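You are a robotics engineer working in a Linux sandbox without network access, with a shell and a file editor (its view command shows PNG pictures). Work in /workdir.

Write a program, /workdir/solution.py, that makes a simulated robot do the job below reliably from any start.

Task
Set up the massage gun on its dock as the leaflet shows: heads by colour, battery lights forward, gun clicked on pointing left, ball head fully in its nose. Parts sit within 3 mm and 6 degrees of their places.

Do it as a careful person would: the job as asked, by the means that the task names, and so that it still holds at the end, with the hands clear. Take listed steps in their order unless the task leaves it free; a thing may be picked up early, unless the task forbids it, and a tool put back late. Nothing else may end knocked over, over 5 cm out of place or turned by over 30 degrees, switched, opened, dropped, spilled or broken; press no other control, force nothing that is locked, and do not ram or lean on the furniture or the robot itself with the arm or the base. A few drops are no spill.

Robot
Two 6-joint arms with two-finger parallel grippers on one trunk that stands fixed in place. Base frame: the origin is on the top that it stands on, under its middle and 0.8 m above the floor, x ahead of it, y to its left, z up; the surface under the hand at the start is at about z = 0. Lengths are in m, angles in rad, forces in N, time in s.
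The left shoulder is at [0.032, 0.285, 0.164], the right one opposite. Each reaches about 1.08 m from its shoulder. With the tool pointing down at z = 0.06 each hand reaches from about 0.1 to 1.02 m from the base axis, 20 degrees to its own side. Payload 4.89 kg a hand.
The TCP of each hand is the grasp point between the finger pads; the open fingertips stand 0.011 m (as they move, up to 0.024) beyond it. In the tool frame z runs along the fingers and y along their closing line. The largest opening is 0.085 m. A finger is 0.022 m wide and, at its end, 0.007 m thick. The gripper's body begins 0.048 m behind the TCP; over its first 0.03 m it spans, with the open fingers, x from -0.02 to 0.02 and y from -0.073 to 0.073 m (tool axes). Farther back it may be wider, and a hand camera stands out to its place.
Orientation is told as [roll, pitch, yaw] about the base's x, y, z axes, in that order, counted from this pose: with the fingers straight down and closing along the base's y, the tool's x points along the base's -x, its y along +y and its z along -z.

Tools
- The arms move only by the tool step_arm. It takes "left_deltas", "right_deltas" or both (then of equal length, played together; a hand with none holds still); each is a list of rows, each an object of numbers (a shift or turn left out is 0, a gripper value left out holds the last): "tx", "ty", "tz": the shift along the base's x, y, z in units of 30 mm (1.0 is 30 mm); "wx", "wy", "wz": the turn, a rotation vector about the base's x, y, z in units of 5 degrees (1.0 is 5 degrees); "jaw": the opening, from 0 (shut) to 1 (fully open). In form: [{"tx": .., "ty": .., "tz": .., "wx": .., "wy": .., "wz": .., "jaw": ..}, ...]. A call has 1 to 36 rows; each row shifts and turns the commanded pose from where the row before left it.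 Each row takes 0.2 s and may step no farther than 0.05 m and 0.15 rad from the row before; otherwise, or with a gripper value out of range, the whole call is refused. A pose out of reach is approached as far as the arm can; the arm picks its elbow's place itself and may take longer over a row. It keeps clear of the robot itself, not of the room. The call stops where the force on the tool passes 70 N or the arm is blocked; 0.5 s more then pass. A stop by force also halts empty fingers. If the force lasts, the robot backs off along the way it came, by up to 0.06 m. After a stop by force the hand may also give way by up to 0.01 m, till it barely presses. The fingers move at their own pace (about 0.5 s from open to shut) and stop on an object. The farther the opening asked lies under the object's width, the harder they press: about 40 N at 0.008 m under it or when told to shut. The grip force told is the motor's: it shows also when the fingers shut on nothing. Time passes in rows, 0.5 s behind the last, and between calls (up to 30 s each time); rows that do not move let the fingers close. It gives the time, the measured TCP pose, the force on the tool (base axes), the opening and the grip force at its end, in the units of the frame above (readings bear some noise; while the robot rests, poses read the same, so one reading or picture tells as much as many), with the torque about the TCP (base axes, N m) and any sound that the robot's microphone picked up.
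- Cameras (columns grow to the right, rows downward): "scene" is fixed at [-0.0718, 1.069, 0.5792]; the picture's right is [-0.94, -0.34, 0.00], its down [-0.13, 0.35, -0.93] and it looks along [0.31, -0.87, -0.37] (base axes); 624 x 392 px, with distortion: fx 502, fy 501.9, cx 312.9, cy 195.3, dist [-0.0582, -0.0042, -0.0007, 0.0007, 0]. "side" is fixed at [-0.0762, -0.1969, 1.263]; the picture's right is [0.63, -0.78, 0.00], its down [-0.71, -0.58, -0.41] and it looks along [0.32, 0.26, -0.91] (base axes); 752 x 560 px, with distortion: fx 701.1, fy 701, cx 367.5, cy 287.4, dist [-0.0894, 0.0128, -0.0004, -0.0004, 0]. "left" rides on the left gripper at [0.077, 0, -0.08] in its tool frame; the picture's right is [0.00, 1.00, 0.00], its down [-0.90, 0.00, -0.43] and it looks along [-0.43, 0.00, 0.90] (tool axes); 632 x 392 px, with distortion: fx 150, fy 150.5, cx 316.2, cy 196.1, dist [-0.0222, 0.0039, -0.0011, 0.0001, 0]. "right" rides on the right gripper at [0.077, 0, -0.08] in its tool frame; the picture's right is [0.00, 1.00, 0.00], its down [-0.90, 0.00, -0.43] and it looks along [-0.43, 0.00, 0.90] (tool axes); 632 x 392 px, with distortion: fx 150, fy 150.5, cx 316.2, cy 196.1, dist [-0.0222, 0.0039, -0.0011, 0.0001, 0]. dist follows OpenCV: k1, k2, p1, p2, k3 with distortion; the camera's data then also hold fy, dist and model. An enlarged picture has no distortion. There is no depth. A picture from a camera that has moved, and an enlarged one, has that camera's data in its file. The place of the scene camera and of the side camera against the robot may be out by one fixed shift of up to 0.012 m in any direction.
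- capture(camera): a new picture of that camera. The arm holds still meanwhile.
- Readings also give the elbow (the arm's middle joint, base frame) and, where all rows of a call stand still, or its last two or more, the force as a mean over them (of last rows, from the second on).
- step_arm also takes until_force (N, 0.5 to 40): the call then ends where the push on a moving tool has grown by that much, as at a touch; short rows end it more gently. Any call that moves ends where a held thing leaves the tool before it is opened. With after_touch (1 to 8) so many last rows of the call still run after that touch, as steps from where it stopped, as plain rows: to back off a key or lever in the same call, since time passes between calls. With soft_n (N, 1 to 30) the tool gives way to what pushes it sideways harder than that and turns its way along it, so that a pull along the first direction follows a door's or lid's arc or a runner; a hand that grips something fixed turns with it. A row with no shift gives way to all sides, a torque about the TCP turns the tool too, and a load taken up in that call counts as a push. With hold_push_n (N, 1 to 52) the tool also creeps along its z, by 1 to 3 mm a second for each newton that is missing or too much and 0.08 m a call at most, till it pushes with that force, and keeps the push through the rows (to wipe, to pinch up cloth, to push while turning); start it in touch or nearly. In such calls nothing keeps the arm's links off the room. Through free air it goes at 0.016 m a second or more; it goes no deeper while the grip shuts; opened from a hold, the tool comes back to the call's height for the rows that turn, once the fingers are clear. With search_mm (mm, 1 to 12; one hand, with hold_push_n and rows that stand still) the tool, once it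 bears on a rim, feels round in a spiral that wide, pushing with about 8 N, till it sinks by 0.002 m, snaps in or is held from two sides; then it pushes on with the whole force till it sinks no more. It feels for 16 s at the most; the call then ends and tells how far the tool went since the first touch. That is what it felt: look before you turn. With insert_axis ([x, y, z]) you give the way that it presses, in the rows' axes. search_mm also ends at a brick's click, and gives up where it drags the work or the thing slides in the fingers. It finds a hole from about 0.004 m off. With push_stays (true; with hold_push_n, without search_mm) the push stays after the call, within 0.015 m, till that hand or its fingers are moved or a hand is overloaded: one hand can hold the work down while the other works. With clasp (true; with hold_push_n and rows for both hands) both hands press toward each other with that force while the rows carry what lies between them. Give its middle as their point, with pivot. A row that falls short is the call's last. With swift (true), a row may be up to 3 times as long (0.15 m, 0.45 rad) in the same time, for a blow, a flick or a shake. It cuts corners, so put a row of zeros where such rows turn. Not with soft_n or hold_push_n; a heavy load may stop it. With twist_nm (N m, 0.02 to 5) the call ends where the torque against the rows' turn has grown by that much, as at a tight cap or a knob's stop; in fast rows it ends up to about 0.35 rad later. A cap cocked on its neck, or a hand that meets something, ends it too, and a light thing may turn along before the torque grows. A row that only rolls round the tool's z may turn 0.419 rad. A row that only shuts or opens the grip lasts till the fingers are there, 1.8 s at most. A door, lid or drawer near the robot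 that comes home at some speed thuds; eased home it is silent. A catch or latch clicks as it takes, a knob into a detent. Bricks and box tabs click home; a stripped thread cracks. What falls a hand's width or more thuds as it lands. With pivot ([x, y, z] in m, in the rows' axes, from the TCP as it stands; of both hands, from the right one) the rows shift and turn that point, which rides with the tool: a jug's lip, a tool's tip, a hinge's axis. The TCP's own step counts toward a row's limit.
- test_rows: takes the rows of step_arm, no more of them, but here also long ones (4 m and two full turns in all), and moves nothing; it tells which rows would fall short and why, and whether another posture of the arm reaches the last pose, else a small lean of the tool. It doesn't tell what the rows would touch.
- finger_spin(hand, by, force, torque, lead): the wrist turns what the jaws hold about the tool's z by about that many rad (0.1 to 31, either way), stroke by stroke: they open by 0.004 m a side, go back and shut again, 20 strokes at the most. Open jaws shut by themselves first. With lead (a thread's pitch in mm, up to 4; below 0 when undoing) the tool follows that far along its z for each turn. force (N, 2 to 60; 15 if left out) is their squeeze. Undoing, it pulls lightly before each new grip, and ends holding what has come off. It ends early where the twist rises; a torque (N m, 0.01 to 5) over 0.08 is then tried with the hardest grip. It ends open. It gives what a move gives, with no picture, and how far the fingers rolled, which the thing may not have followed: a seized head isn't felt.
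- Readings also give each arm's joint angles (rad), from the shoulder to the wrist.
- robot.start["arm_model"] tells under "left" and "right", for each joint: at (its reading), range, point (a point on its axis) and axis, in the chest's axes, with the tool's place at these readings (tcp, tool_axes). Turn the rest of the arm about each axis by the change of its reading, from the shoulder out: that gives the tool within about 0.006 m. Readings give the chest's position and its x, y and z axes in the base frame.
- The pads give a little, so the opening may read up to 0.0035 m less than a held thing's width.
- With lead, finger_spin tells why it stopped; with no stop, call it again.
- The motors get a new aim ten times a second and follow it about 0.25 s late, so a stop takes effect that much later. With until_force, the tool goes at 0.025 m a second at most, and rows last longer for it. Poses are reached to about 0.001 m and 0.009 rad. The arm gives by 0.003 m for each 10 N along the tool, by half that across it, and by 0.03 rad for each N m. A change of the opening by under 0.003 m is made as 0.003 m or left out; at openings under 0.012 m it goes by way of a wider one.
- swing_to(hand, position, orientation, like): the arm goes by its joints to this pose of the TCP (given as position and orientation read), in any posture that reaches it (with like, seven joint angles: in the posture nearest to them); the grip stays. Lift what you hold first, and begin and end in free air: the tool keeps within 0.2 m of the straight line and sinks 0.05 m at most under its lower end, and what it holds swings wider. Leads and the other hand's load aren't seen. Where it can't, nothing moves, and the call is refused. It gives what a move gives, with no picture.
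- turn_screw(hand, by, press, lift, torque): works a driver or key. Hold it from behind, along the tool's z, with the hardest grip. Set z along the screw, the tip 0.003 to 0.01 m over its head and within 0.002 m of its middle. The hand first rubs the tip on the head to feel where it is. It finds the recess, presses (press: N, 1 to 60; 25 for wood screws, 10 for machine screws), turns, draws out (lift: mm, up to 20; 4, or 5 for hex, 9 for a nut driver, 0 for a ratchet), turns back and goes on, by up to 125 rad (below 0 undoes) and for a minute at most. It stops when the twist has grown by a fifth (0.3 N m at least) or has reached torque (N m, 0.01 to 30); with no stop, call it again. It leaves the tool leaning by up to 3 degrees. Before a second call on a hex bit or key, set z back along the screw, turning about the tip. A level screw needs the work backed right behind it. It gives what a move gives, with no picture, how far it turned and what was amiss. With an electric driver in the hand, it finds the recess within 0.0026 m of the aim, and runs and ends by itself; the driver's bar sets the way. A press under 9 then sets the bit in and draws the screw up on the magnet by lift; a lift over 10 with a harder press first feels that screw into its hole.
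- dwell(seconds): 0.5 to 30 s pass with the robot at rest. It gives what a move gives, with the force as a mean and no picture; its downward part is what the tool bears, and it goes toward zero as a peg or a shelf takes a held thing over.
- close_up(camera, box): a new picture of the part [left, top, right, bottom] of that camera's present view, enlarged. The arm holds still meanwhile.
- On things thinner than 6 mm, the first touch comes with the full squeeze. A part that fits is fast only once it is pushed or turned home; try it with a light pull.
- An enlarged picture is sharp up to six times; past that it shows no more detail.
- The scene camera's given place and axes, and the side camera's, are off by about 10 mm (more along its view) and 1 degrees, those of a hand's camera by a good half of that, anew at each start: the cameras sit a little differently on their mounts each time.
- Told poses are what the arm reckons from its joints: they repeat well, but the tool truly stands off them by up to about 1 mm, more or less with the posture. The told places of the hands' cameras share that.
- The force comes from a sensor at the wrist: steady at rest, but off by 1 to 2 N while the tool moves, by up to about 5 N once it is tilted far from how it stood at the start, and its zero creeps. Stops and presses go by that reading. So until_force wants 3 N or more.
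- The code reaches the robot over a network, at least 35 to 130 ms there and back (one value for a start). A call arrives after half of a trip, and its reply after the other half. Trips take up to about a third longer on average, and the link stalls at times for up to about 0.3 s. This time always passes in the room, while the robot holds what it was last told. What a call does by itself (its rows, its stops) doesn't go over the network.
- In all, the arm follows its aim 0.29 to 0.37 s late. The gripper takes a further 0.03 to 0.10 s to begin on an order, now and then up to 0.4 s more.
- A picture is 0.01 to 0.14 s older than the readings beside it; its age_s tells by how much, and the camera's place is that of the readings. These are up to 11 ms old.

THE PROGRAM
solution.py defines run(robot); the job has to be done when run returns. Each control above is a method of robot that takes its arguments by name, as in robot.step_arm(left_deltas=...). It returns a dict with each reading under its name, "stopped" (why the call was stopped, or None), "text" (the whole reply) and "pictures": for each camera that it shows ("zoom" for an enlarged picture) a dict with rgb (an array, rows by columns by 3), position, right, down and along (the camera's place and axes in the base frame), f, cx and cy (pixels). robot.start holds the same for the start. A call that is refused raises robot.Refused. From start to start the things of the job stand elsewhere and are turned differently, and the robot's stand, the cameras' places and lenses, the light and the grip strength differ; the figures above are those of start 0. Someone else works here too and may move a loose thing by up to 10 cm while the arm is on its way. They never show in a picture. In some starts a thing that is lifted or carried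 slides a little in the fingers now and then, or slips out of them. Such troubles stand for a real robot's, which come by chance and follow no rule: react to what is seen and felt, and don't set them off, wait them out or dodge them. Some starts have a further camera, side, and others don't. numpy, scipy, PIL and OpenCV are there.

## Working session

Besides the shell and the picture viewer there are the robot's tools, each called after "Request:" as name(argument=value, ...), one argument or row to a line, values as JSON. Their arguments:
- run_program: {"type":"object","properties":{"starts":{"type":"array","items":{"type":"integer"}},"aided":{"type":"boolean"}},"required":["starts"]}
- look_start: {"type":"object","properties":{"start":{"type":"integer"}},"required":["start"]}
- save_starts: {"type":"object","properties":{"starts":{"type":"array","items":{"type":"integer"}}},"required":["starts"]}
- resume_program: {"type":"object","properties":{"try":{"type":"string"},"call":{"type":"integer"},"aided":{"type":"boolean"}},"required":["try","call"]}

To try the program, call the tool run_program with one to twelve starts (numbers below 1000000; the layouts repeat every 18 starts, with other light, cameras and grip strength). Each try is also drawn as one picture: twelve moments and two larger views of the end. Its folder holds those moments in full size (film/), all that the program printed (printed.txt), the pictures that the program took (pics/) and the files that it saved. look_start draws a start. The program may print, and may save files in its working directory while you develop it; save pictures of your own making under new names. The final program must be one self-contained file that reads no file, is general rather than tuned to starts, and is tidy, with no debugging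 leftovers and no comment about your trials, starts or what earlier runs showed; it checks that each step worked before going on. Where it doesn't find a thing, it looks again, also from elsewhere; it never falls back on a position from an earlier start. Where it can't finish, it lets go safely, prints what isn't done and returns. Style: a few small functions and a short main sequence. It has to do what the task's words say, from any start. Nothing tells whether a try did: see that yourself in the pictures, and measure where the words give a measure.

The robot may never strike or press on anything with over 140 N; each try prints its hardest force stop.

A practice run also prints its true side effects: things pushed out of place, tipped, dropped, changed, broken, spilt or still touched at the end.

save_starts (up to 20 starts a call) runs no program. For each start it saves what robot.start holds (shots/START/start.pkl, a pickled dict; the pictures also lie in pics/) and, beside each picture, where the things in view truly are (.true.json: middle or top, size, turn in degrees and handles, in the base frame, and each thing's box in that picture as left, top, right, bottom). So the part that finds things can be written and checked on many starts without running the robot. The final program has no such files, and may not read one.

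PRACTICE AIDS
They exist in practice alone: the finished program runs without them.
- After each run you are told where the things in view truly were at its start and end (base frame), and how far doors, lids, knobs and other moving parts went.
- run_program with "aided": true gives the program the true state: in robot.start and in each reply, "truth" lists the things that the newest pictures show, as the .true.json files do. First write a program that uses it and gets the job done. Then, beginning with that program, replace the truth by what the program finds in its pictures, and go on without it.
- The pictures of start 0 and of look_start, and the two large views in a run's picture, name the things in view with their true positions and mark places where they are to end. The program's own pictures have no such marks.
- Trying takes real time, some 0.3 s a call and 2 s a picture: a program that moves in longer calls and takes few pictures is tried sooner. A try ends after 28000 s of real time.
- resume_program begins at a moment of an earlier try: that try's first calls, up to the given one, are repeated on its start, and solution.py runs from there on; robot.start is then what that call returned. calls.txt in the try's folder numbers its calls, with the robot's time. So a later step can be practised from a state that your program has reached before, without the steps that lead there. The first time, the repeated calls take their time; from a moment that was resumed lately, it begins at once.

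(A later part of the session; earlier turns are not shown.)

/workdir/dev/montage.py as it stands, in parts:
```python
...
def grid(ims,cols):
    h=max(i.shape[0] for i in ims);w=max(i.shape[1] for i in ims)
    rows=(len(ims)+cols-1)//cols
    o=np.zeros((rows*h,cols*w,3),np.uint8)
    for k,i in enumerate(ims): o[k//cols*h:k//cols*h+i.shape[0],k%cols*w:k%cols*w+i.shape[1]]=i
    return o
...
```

View /workdir/view/side_0.png

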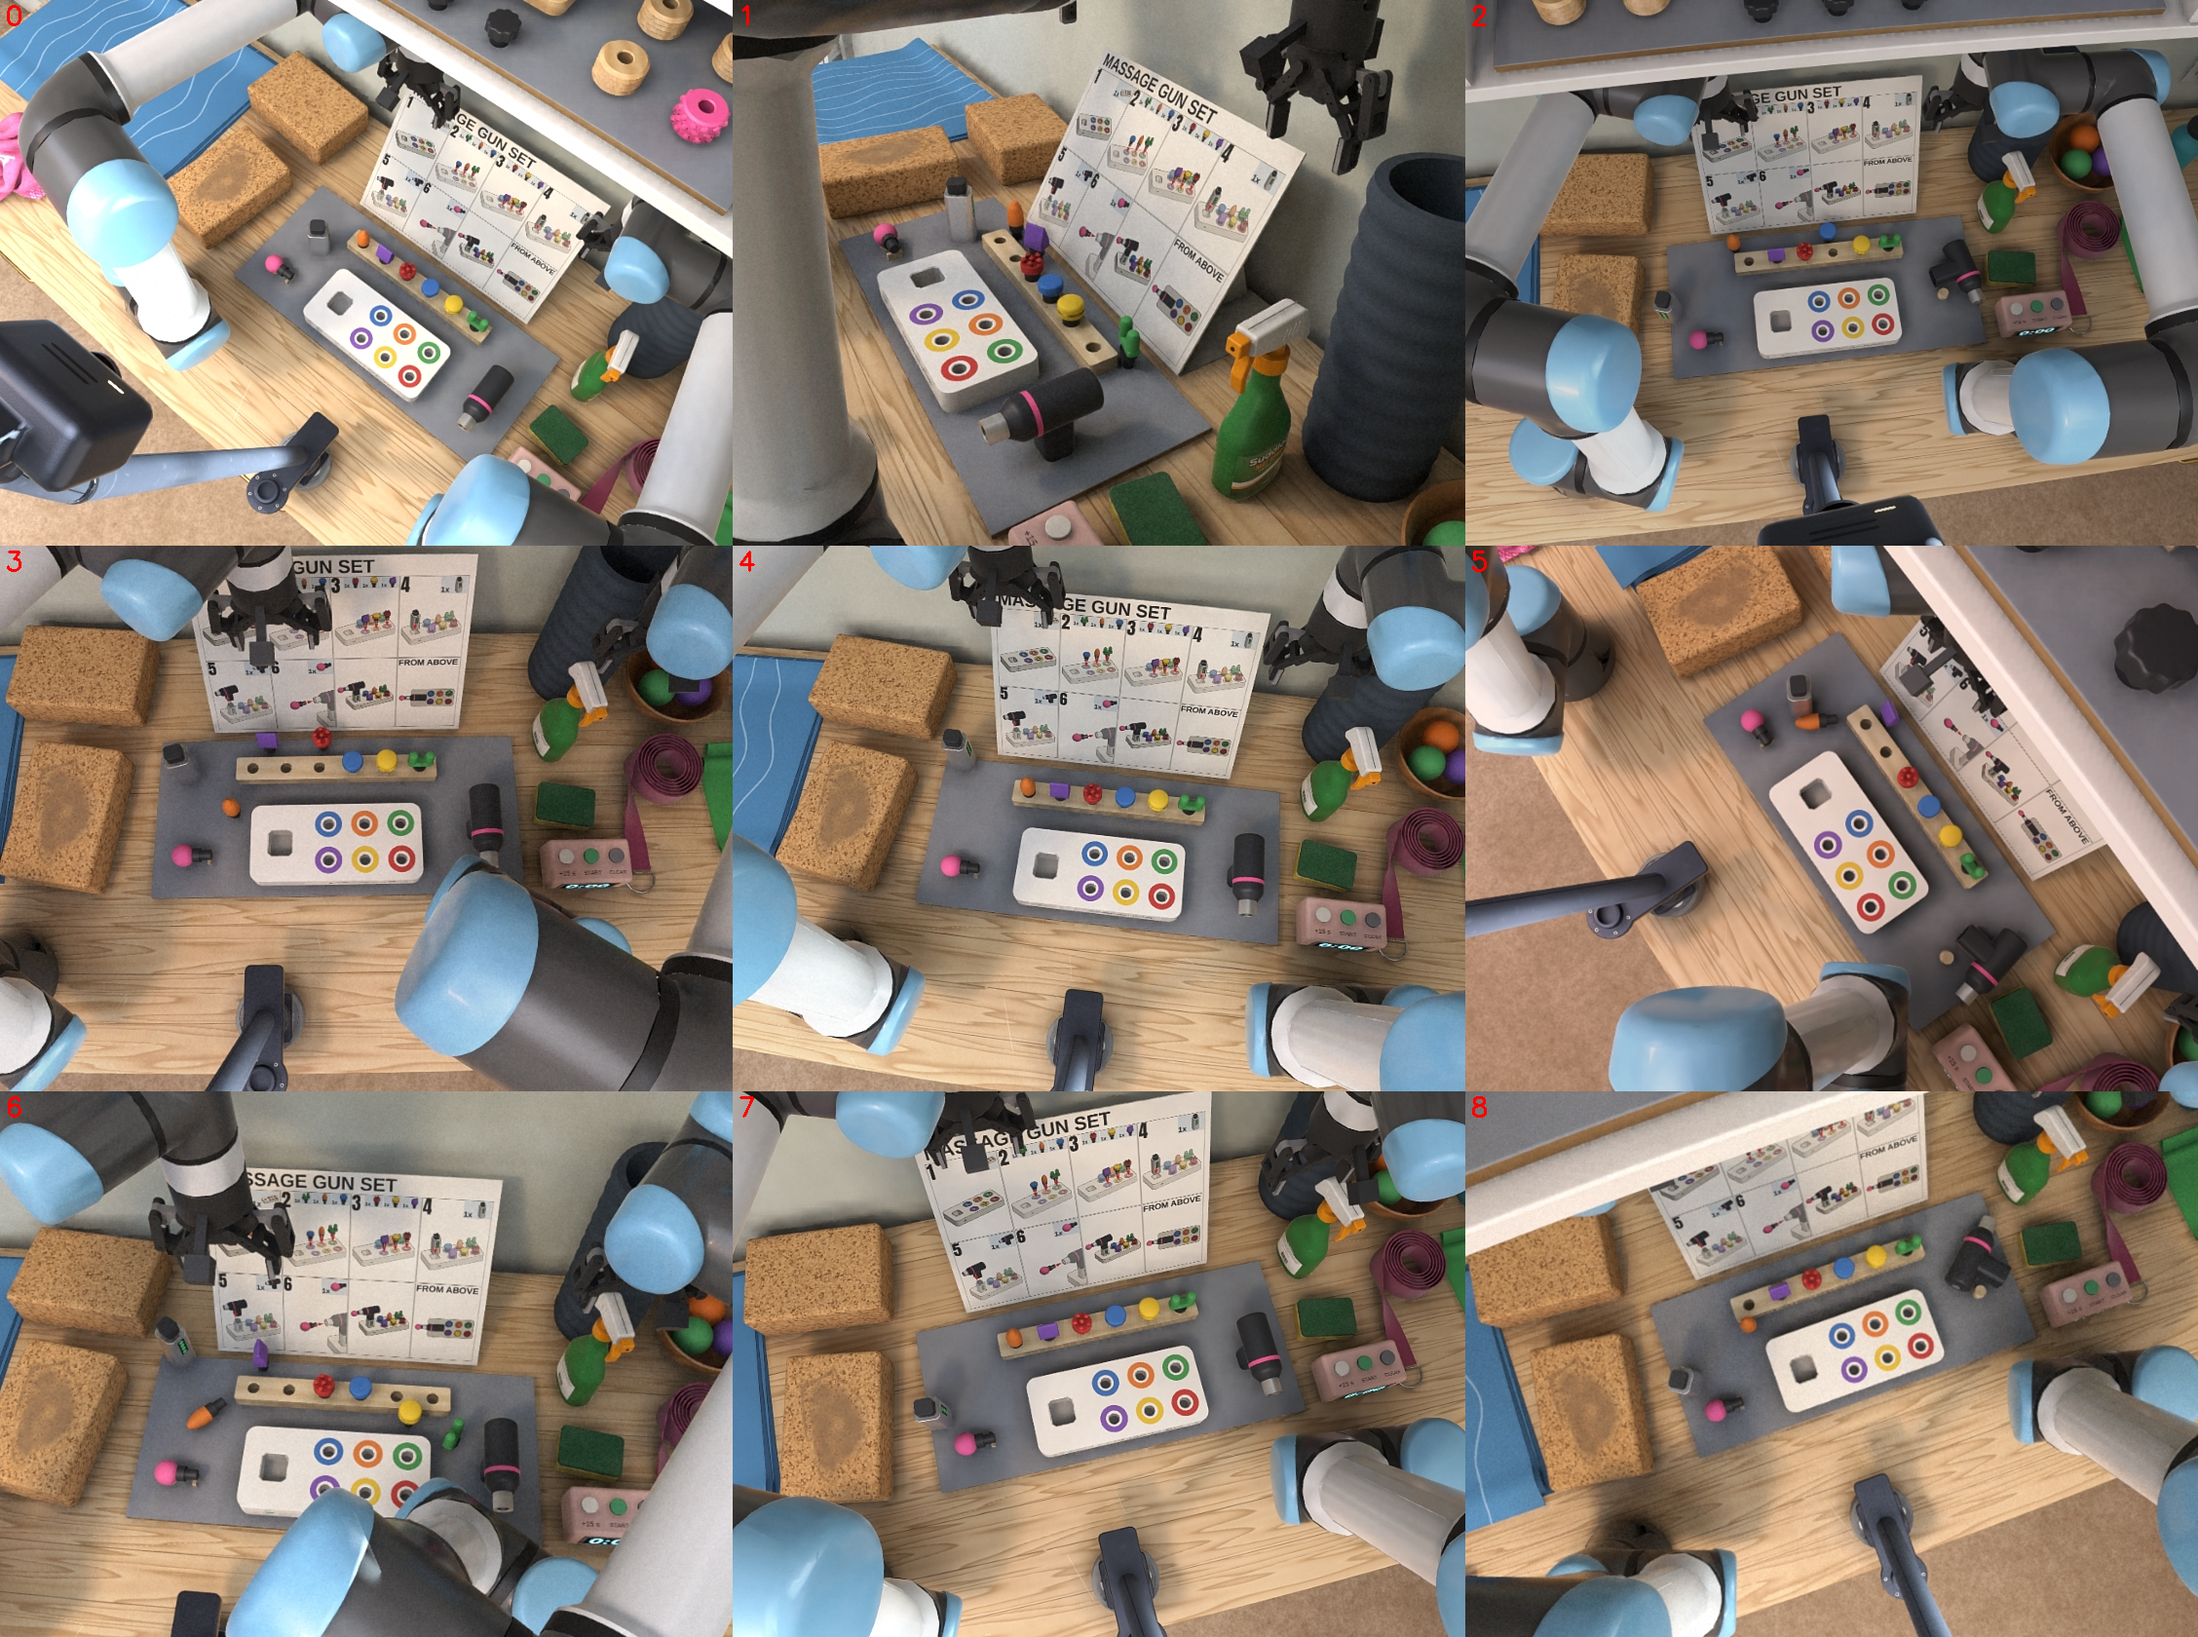

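View /workdir/view/side_1.png

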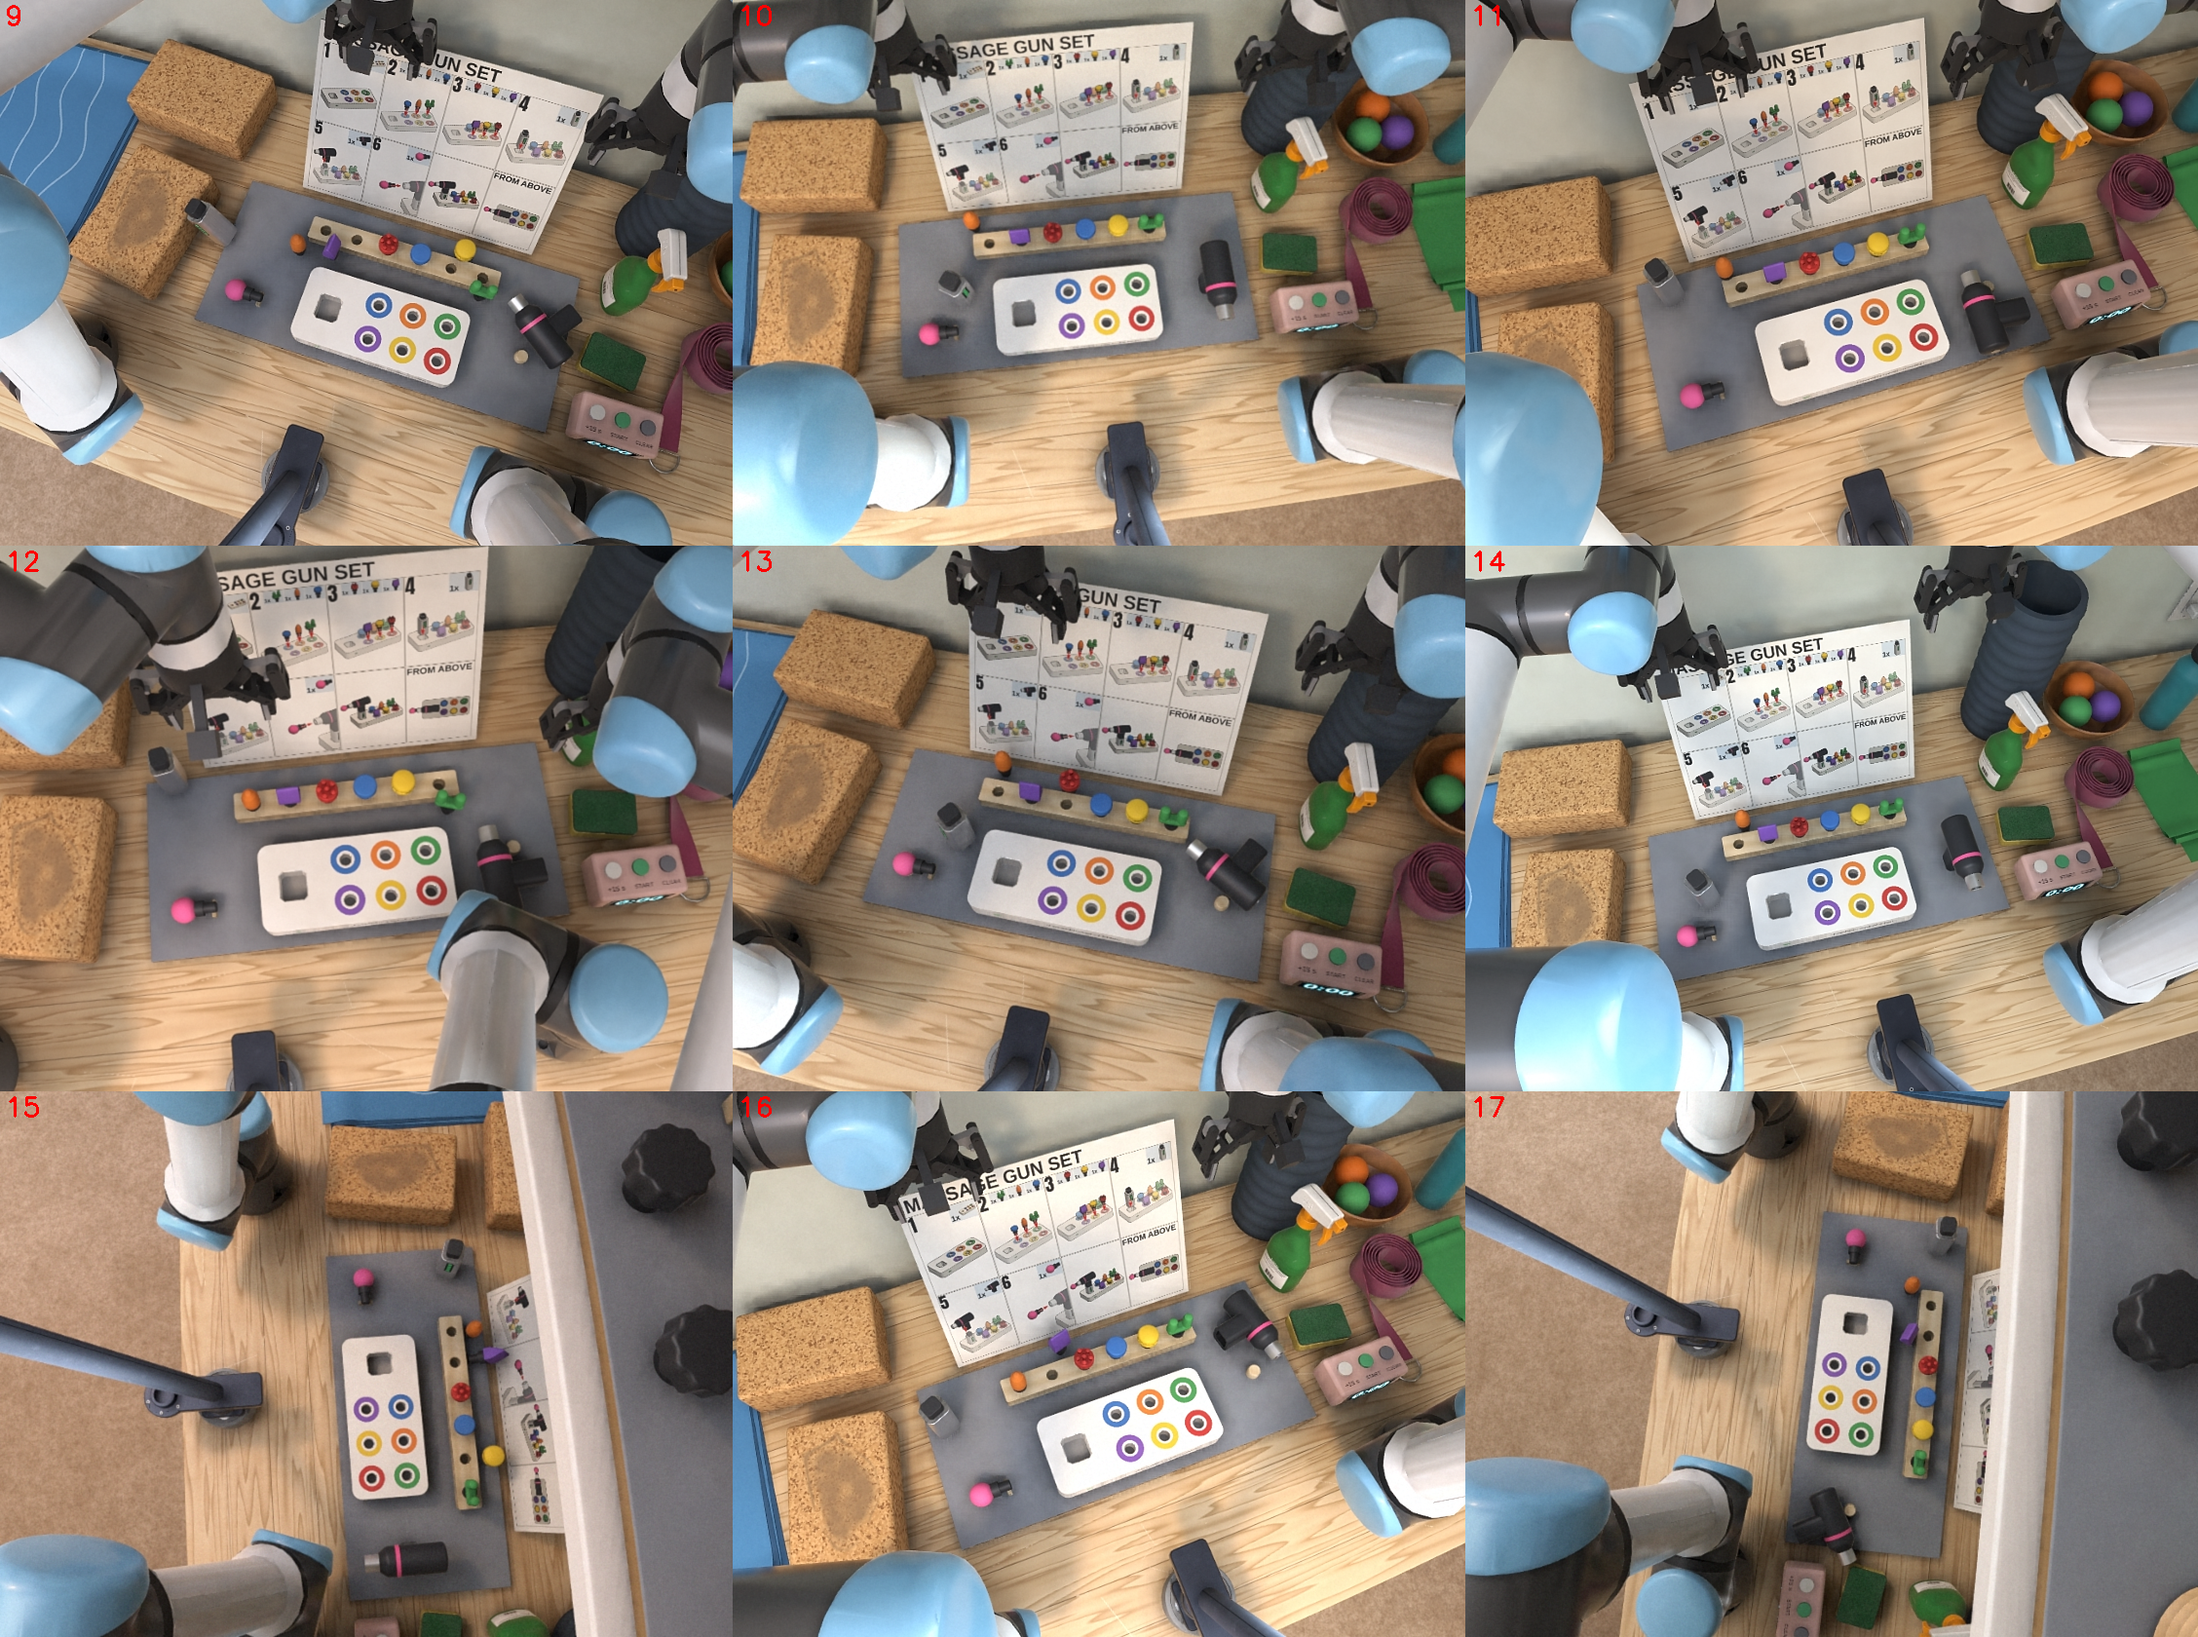

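View /workdir/view/scene_0.png

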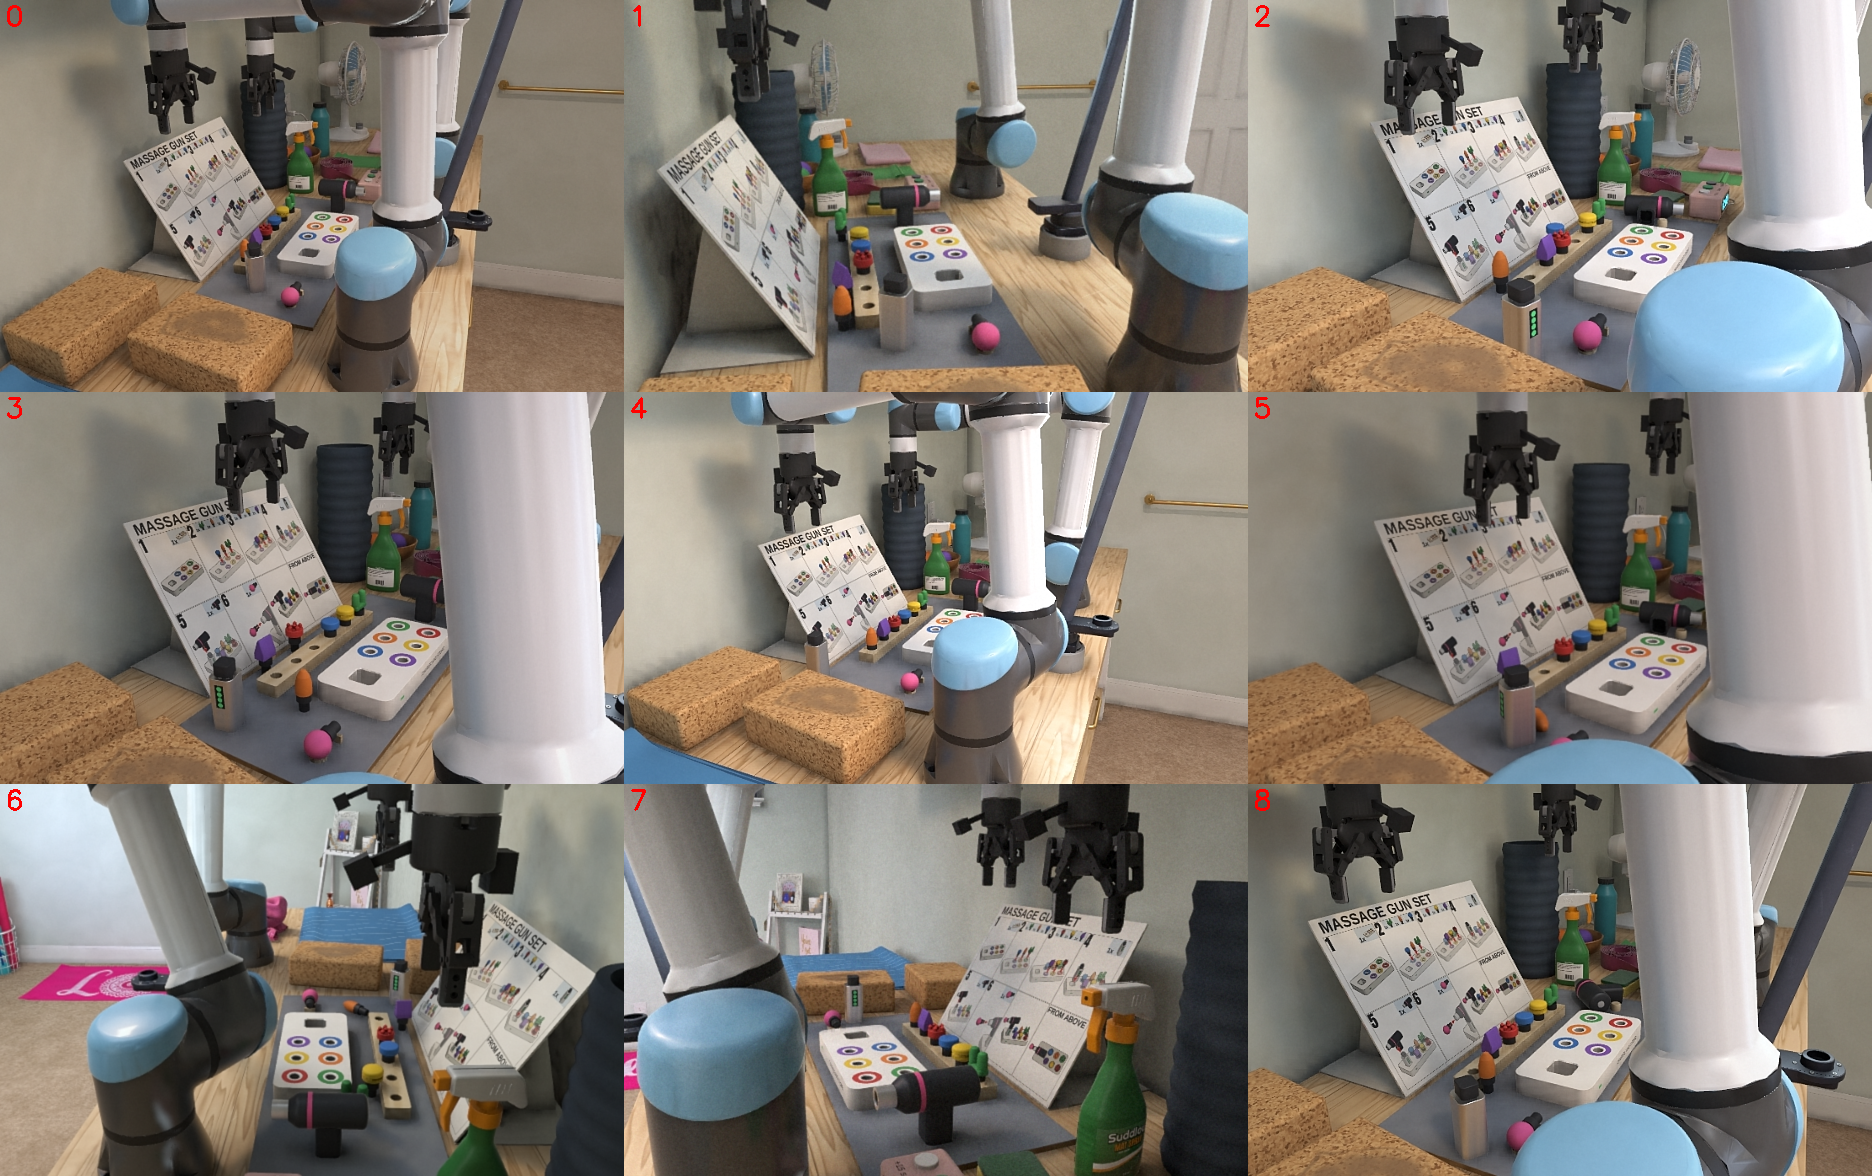

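```bash
cd /workdir; cat > solution.py <<'E'
import numpy as np, cv2
def run(robot):
    r=robot.close_up(camera='side',box=[260,50,560,240])
    print(r.keys(), {k:(v.shape if hasattr(v,'shape') else v) for k,v in r['pictures']['zoom'].items()})
    print(r['text'])
    for b in ([265,70,405,160],[400,80,545,170],[260,140,400,230],[385,150,525,240],[280,280,480,400],[510,280,600,390],[190,300,270,350],[200,170,270,240],[280,220,500,300]):
        r=robot.close_up(camera='side',box=b)
        print({k:(v.shape if hasattr(v,'shape') else v) for k,v in r['pictures']['zoom'].items()})
E
```

```text
(no output)
```

Request:
run_program(
  starts=[4],
  aided=true,
)

```text
start 4: the program ran to its end; ended at 2 s after 10 calls; force stops 0; side effects: none; picture: runs/002_start4/film.png
truly, at the start (base frame, m): flat massage head middle [0.395, -0.028, 0.037], turned -90.0 degrees; bullet massage head middle [0.395, 0.138, 0.047], turned -90.0 degrees; fork massage head middle [0.395, -0.138, 0.047], turned -90.0 degrees; wedge massage head middle [0.395, 0.082, 0.046], turned -90.0 degrees; cushion massage head middle [0.395, -0.083, 0.041], turned -90.0 degrees; spiked massage head middle [0.395, 0.027, 0.041], turned -90.0 degrees; battery pack middle [0.448, 0.267, 0.059], turned -1.0 degrees; ball massage head middle [0.25, 0.231, 0.029], turned -90.0 degrees; massage gun middle [0.278, -0.232, 0.053], turned 0.0 degrees; mat spray trigger middle [0.41, -0.369, 0.18], turned to -0.0 degrees (shut 0.0, open 20.0); foam roller middle [0.58, -0.41, 0.165], turned 0.0 degrees; mat spray middle [0.44, -0.365, 0.112], turned 8.0 degrees; massage gun leaflet middle [0.568, 0.0, 0.133], turned -90.0 degrees; sponge middle [0.325, -0.375, 0.016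]; add key middle [0.231, -0.355, 0.059], slid to -0.0 (shut 0.0, open 0.002); start key middle [0.231, -0.395, 0.059], slid to -0.0 (shut 0.0, open 0.002)
truly, at the end (base frame, m): flat massage head middle [0.395, -0.028, 0.037], turned -90.0 degrees; bullet massage head middle [0.395, 0.138, 0.047], turned -90.0 degrees; fork massage head middle [0.395, -0.138, 0.047], turned -90.0 degrees; wedge massage head middle [0.395, 0.082, 0.046], turned -90.0 degrees; cushion massage head middle [0.395, -0.083, 0.041], turned -90.0 degrees; spiked massage head middle [0.395, 0.027, 0.041], turned -90.0 degrees; battery pack middle [0.448, 0.267, 0.059], turned -1.0 degrees; ball massage head middle [0.25, 0.231, 0.029], turned -90.0 degrees; massage gun middle [0.278, -0.232, 0.053], turned 0.0 degrees; mat spray trigger middle [0.41, -0.369, 0.18], turned to -0.0 degrees (shut 0.0, open 20.0); foam roller middle [0.58, -0.41, 0.165], turned 0.0 degrees; mat spray middle [0.44, -0.365, 0.112], turned 8.0 degrees; massage gun leaflet middle [0.568, 0.0, 0.133], turned -90.0 degrees; sponge middle [0.325, -0.375, 0.016]; add key middle [0.231, -0.355, 0.059], slid to -0.0 (shut 0.0, open 0.002); start key middle [0.231, -0.395, 0.059], slid to -0.0 (shut 0.0, open 0.002)
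truly, parts that move: mat spray trigger turns from 0 (shut) to 20 (open) degrees: -0 at the start, -0 to -0 on the way, -0 at the end; add key slides from 0 (shut) to 2 (open) mm: -0 at the start, -0 to -0 on the way, -0 at the end; start key slides from 0 (shut) to 2 (open) mm: -0 at the start, -0 to -0 on the way, -0 at the end
dict_keys(['stopped', 'text', '2.45 times; it has an f, cx and cy of its own', 'truth', 'pictures']) {'position': (3,), 'right': (3,), 'down': (3,), 'along': (3,), 'f': 1441.1, 'cx': 268.0, 'cy': 636.7, 'age_s': 0.076, 'rgb': (561, 752, 3)}
2.45 times; it has an f, cx and cy of its own
{'position': (3,), 'right': (3,), 'down': (3,), 'along': (3,), 'f': 3111.5, 'cx': 550.5, 'cy': 1202.8, 'age_s': 0.093, 'rgb': (561, 752, 3)}
{'position': (3,), 'right': (3,), 'down': (3,), 'along': (3,), 'f': 2978.0, 'cx': -165.5, 'cy': 1114.5, 'age_s': 0.11, 'rgb': (561, 752, 3)}
{'position': (3,), 'right': (3,), 'down': (3,), 'along': (3,), 'f': 3132.7, 'cx': 577.5, 'cy': 829.6, 'age_s': 0.116, 'rgb': (561, 752, 3)}
{'position': (3,), 'right': (3,), 'down': (3,), 'along': (3,), 'f': 3117.2, 'cx': -93.1, 'cy': 774.8, 'age_s': 0.076, 'rgb': (561, 752, 3)}
{'position': (3,), 'right': (3,), 'down': (3,), 'along': (3,), 'f': 2196.7, 'cx': 328.6, 'cy': 82.2, 'age_s': 0.113, 'rgb': (561, 752, 3)}
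{'position': (3,), 'right': (3,), 'down': (3,), 'along': (3,), 'f': 2944.4, 'cx': -575.7, 'cy': 37.5, 'age_s': 0.073, 'rgb': (561, 752, 3)}
{'position': (3,), 'right': (3,), 'down': (3,), 'along': (3,), 'f': 5435.1, 'cx': 1655.6, 'cy': -70.3, 'age_s': 0.09, 'rgb': (561, 752, 3)}
{'position': (3,), 'right': (3,), 'down': (3,), 'along': (3,), 'f': 4640.9, 'cx': 1429.7, 'cy': 936.2, 'age_s': 0.106, 'rgb': (561, 752, 3)}
{'position': (3,), 'right': (3,), 'down': (3,), 'along': (3,), 'f': 1999.8, 'cx': 298.5, 'cy': 374.1, 'age_s': 0.076, 'rgb': (561, 752, 3)}
```

```bash
cd /workdir; ls -R runs | head -60; cat runs/002_start4/calls.txt; cat > dev/grid.py <<'E'
import sys,cv2
sys.path.insert(0,'/workdir/dev')
from montage import grid
out=sys.argv[1];cols=int(sys.argv[2]);sc=float(sys.argv[3])
ims=[]
for f in sys.argv[4:]:
    im=cv2.imread(f)
    if sc!=1: im=cv2.resize(im,None,fx=sc,fy=sc,interpolation=cv2.INTER_AREA if sc<1 else cv2.INTER_CUBIC)
    cv2.putText(im,f.split('/')[-1][:-4],(3,14),0,0.45,(0,255,255),1)
    ims.append(im)
cv2.imwrite(out,grid(ims,cols))
E
python3 dev/grid.py view/a.png 2 1 $(ls runs/002_start4/pics/*zoom.png | sed -n 2,5p); python3 dev/grid.py view/b.png 2 1 $(ls runs/002_start4/pics/*zoom.png | sed -n 6,9p)
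```

```text
runs:
002_start4

runs/002_start4:
calls.txt
film
film.png
pics
printed.txt
solution.py

runs/002_start4/film:
00_0s.png
01_0s.png
02_0s.png
03_0s.png
04_0s.png
05_0s.png
06_2s.png
07_2s.png
08_2s.png
09_2s.png
10_2s.png
11_2s.png

runs/002_start4/pics:
000_left.json
000_left.png
000_right.json
000_right.png
000_scene.json
000_scene.png
000_side.json
000_side.png
001_zoom.json
001_zoom.png
002_zoom.json
002_zoom.png
003_zoom.json
003_zoom.png
004_zoom.json
004_zoom.png
005_zoom.json
005_zoom.png
006_zoom.json
006_zoom.png
007_zoom.json
007_zoom.png
008_zoom.json
008_zoom.png
009_zoom.json
009_zoom.png
010_zoom.json
010_zoom.png
1 0.1 s close_up
2 0.3 s close_up
3 0.4 s close_up
4 0.6 s close_up
5 0.7 s close_up
6 0.9 s close_up
7 1.1 s close_up
8 1.2 s close_up
9 1.4 s close_up
10 1.5 s close_up
```

View /workdir/view/a.png

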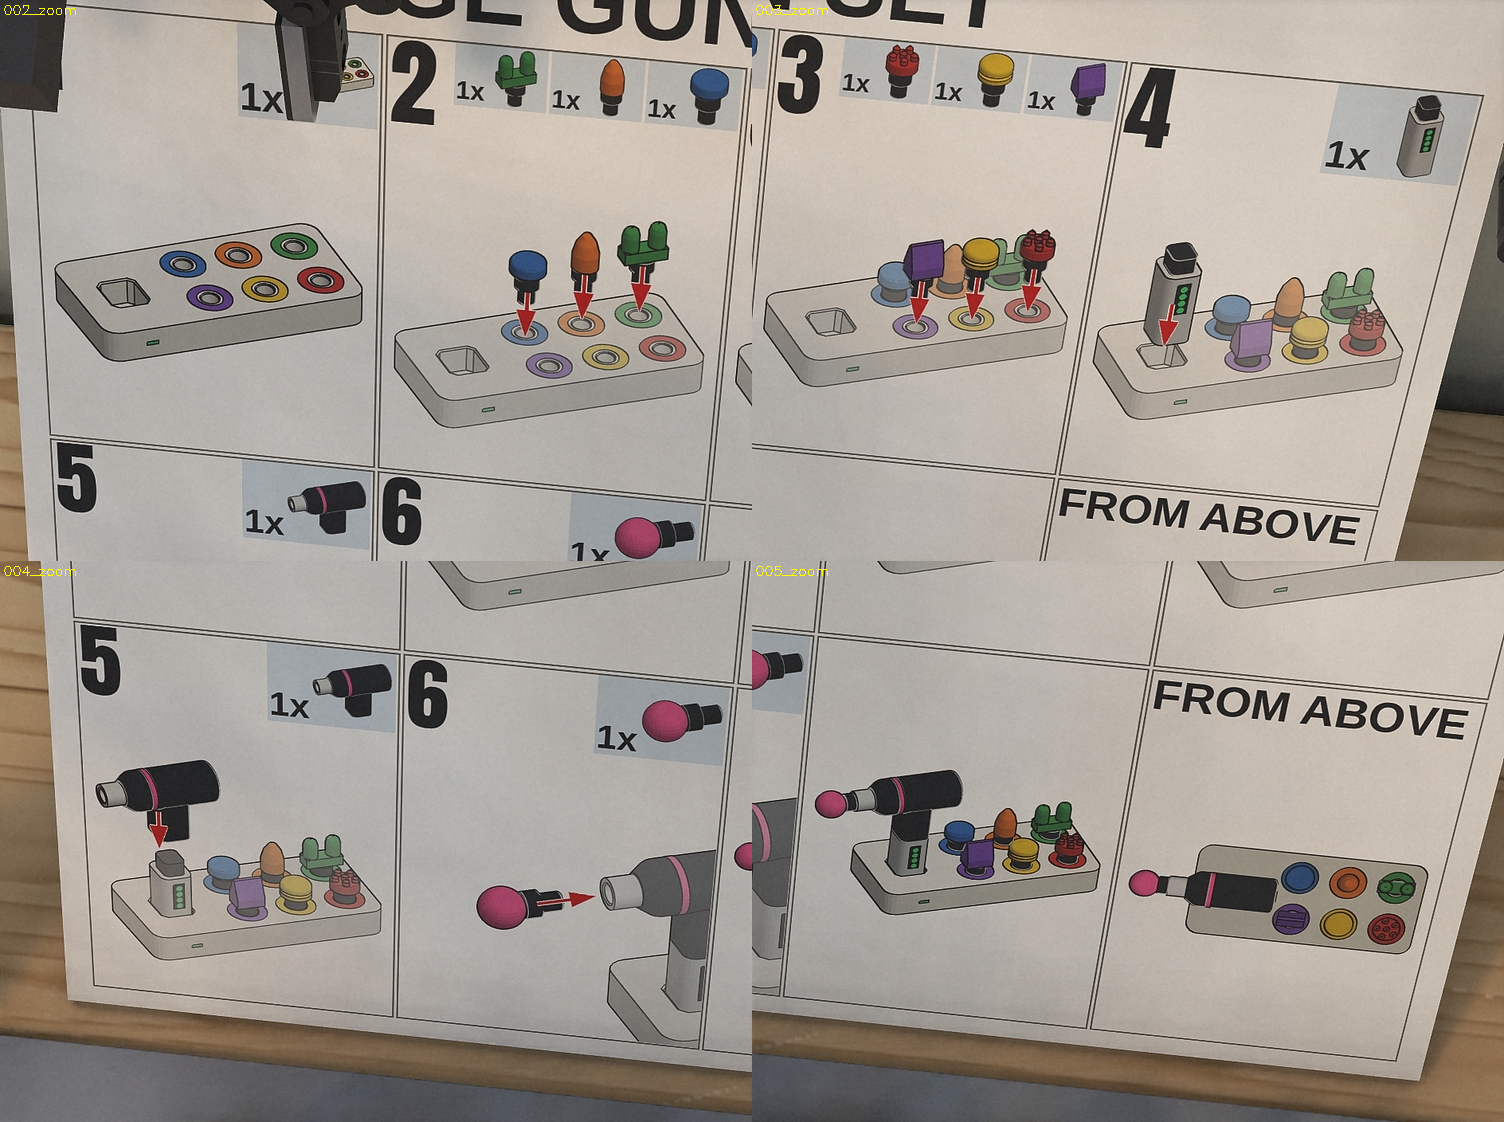

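View /workdir/view/b.png

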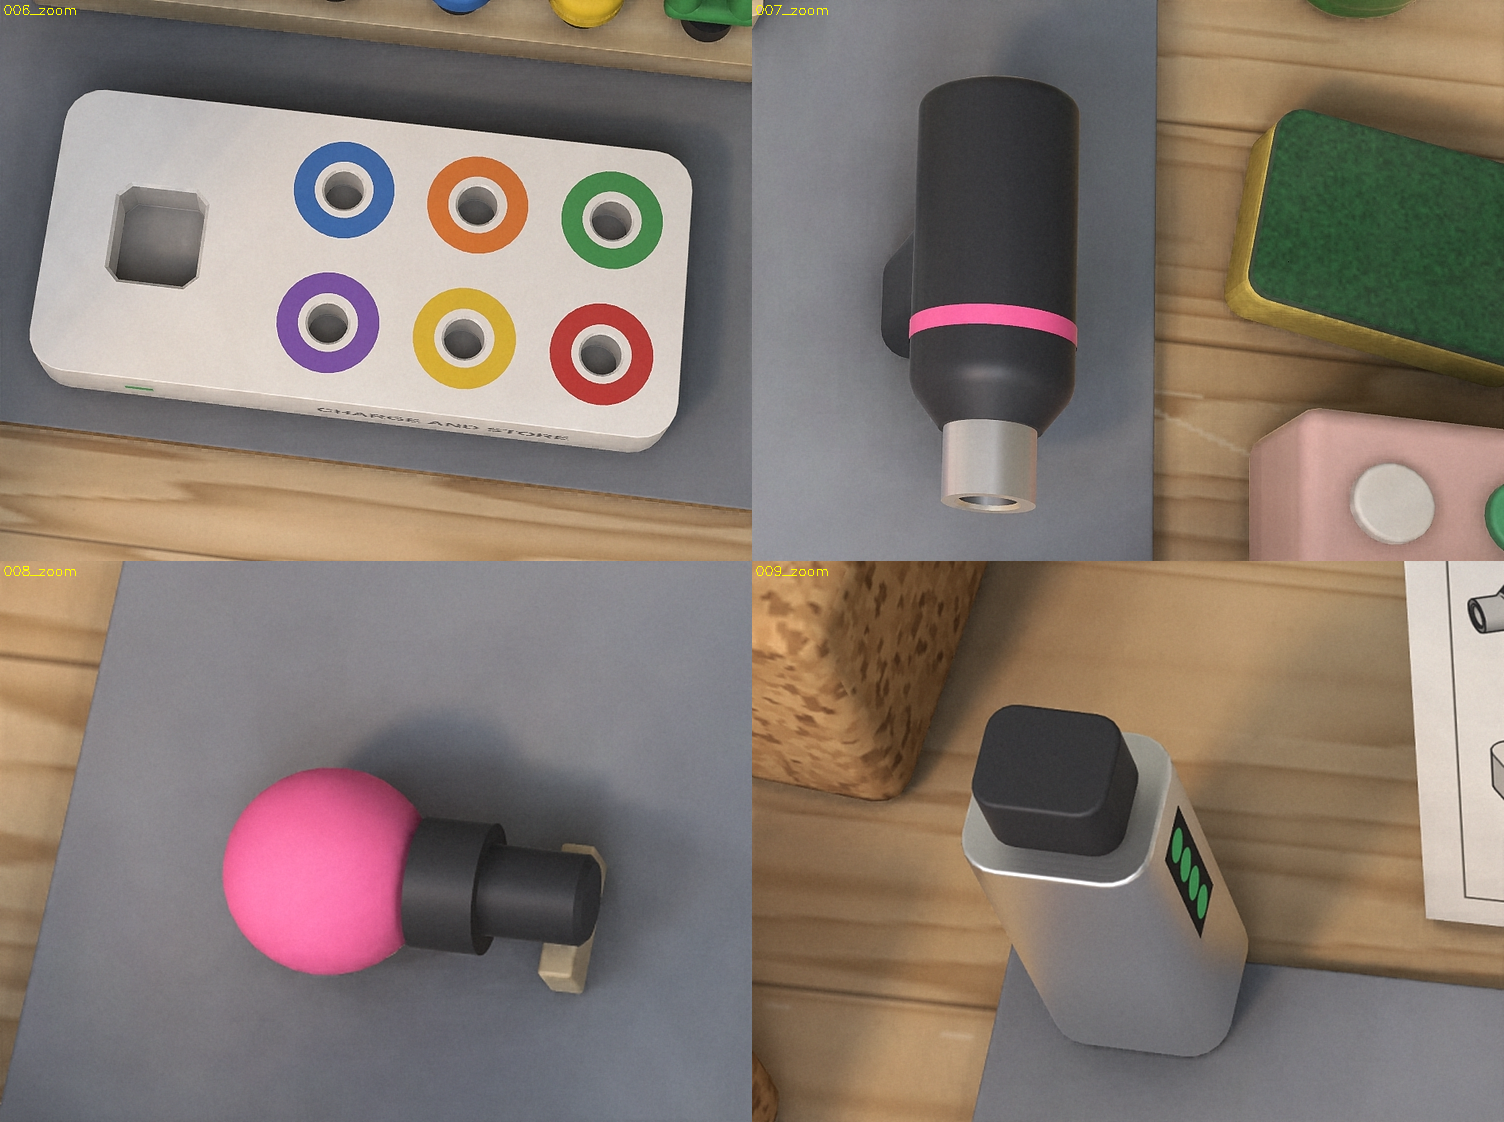

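View /workdir/runs/002_start4/film.png

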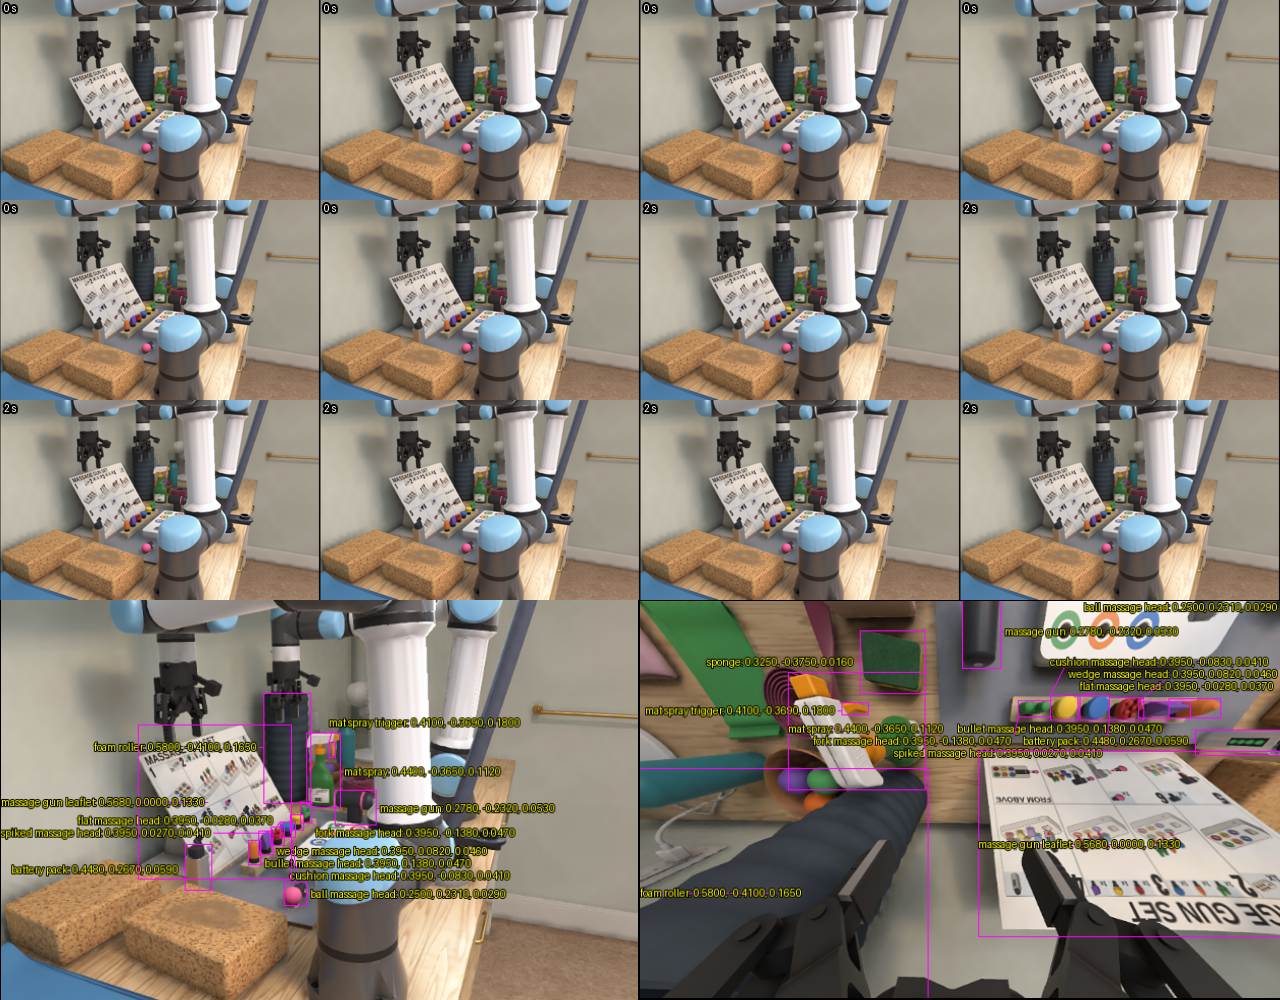

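Request:
look_start(
  start=15,
)

```text
clock: 0.0
left_position: [0.5576, 0.0625, 0.3224]
left_orientation: [0.0, 0.0, 0.0]
left_contact_force: [0.0, 0.0, 0.0]
left_moment: [0.0, 0.0, 0.0]
left_width: 0.0851
left_gripper_force: 0.0
left_joint angles: [0.403, 0.251, 0.0, 1.346, 1.599, 1.571, 0.403]
left_elbow: [0.1551, 0.372, 0.5761]
right_position: [0.447, -0.3991, 0.3442]
right_orientation: [-0.002, 0.002, -0.001]
right_contact_force: [0.0, 0.0, 0.0]
right_moment: [0.0, 0.0, 0.0]
right_width: 0.0851
right_gripper_force: 0.0
right_joint angles: [-0.297, -0.304, 0.0, 1.831, 1.527, 1.574, -0.295]
right_elbow: [-0.06, -0.376, 0.5701]
chest position: [0.0, 0.0001, 0.164]
chest axes: [[1.0, 0.0, 0.0], [0.0, 1.0, 0.0], [0.0, 0.0, 1.0]]
pictures: runs/003_start15/pics/000_scene.png, runs/003_start15/pics/000_right.png, runs/003_start15/pics/000_left.png, runs/003_start15/pics/000_side.png
```

Request:
save_starts(
  starts=[18,19,20,23,27,33,45,51,63,69,1005,2013,50007,123456],
)

```text
shots/18: start.pkl, pics/000_scene.true.json, pics/000_right.true.json, pics/000_left.true.json, pics/000_side.true.json
shots/19: start.pkl, pics/000_scene.true.json, pics/000_right.true.json, pics/000_left.true.json, pics/000_side.true.json
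shots/20: start.pkl, pics/000_scene.true.json, pics/000_right.true.json, pics/000_left.true.json, pics/000_side.true.json
shots/23: start.pkl, pics/000_scene.true.json, pics/000_right.true.json, pics/000_left.true.json, pics/000_side.true.json
shots/27: start.pkl, pics/000_scene.true.json, pics/000_right.true.json, pics/000_left.true.json, pics/000_side.true.json
shots/33: start.pkl, pics/000_scene.true.json, pics/000_right.true.json, pics/000_left.true.json, pics/000_side.true.json
shots/45: start.pkl, pics/000_scene.true.json, pics/000_right.true.json, pics/000_left.true.json, pics/000_side.true.json
shots/51: start.pkl, pics/000_scene.true.json, pics/000_right.true.json, pics/000_left.true.json, pics/000_side.true.json
shots/63: start.pkl, pics/000_scene.true.json, pics/000_right.true.json, pics/000_left.true.json, pics/000_side.true.json
shots/69: start.pkl, pics/000_scene.true.json, pics/000_right.true.json, pics/000_left.true.json, pics/000_side.true.json
shots/1005: start.pkl, pics/000_scene.true.json, pics/000_right.true.json, pics/000_left.true.json, pics/000_side.true.json
shots/2013: start.pkl, pics/000_scene.true.json, pics/000_right.true.json, pics/000_left.true.json, pics/000_side.true.json
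shots/50007: start.pkl, pics/000_scene.true.json, pics/000_right.true.json, pics/000_left.true.json, pics/000_side.true.json
start 123456: the simulator could not run this start; take another
```

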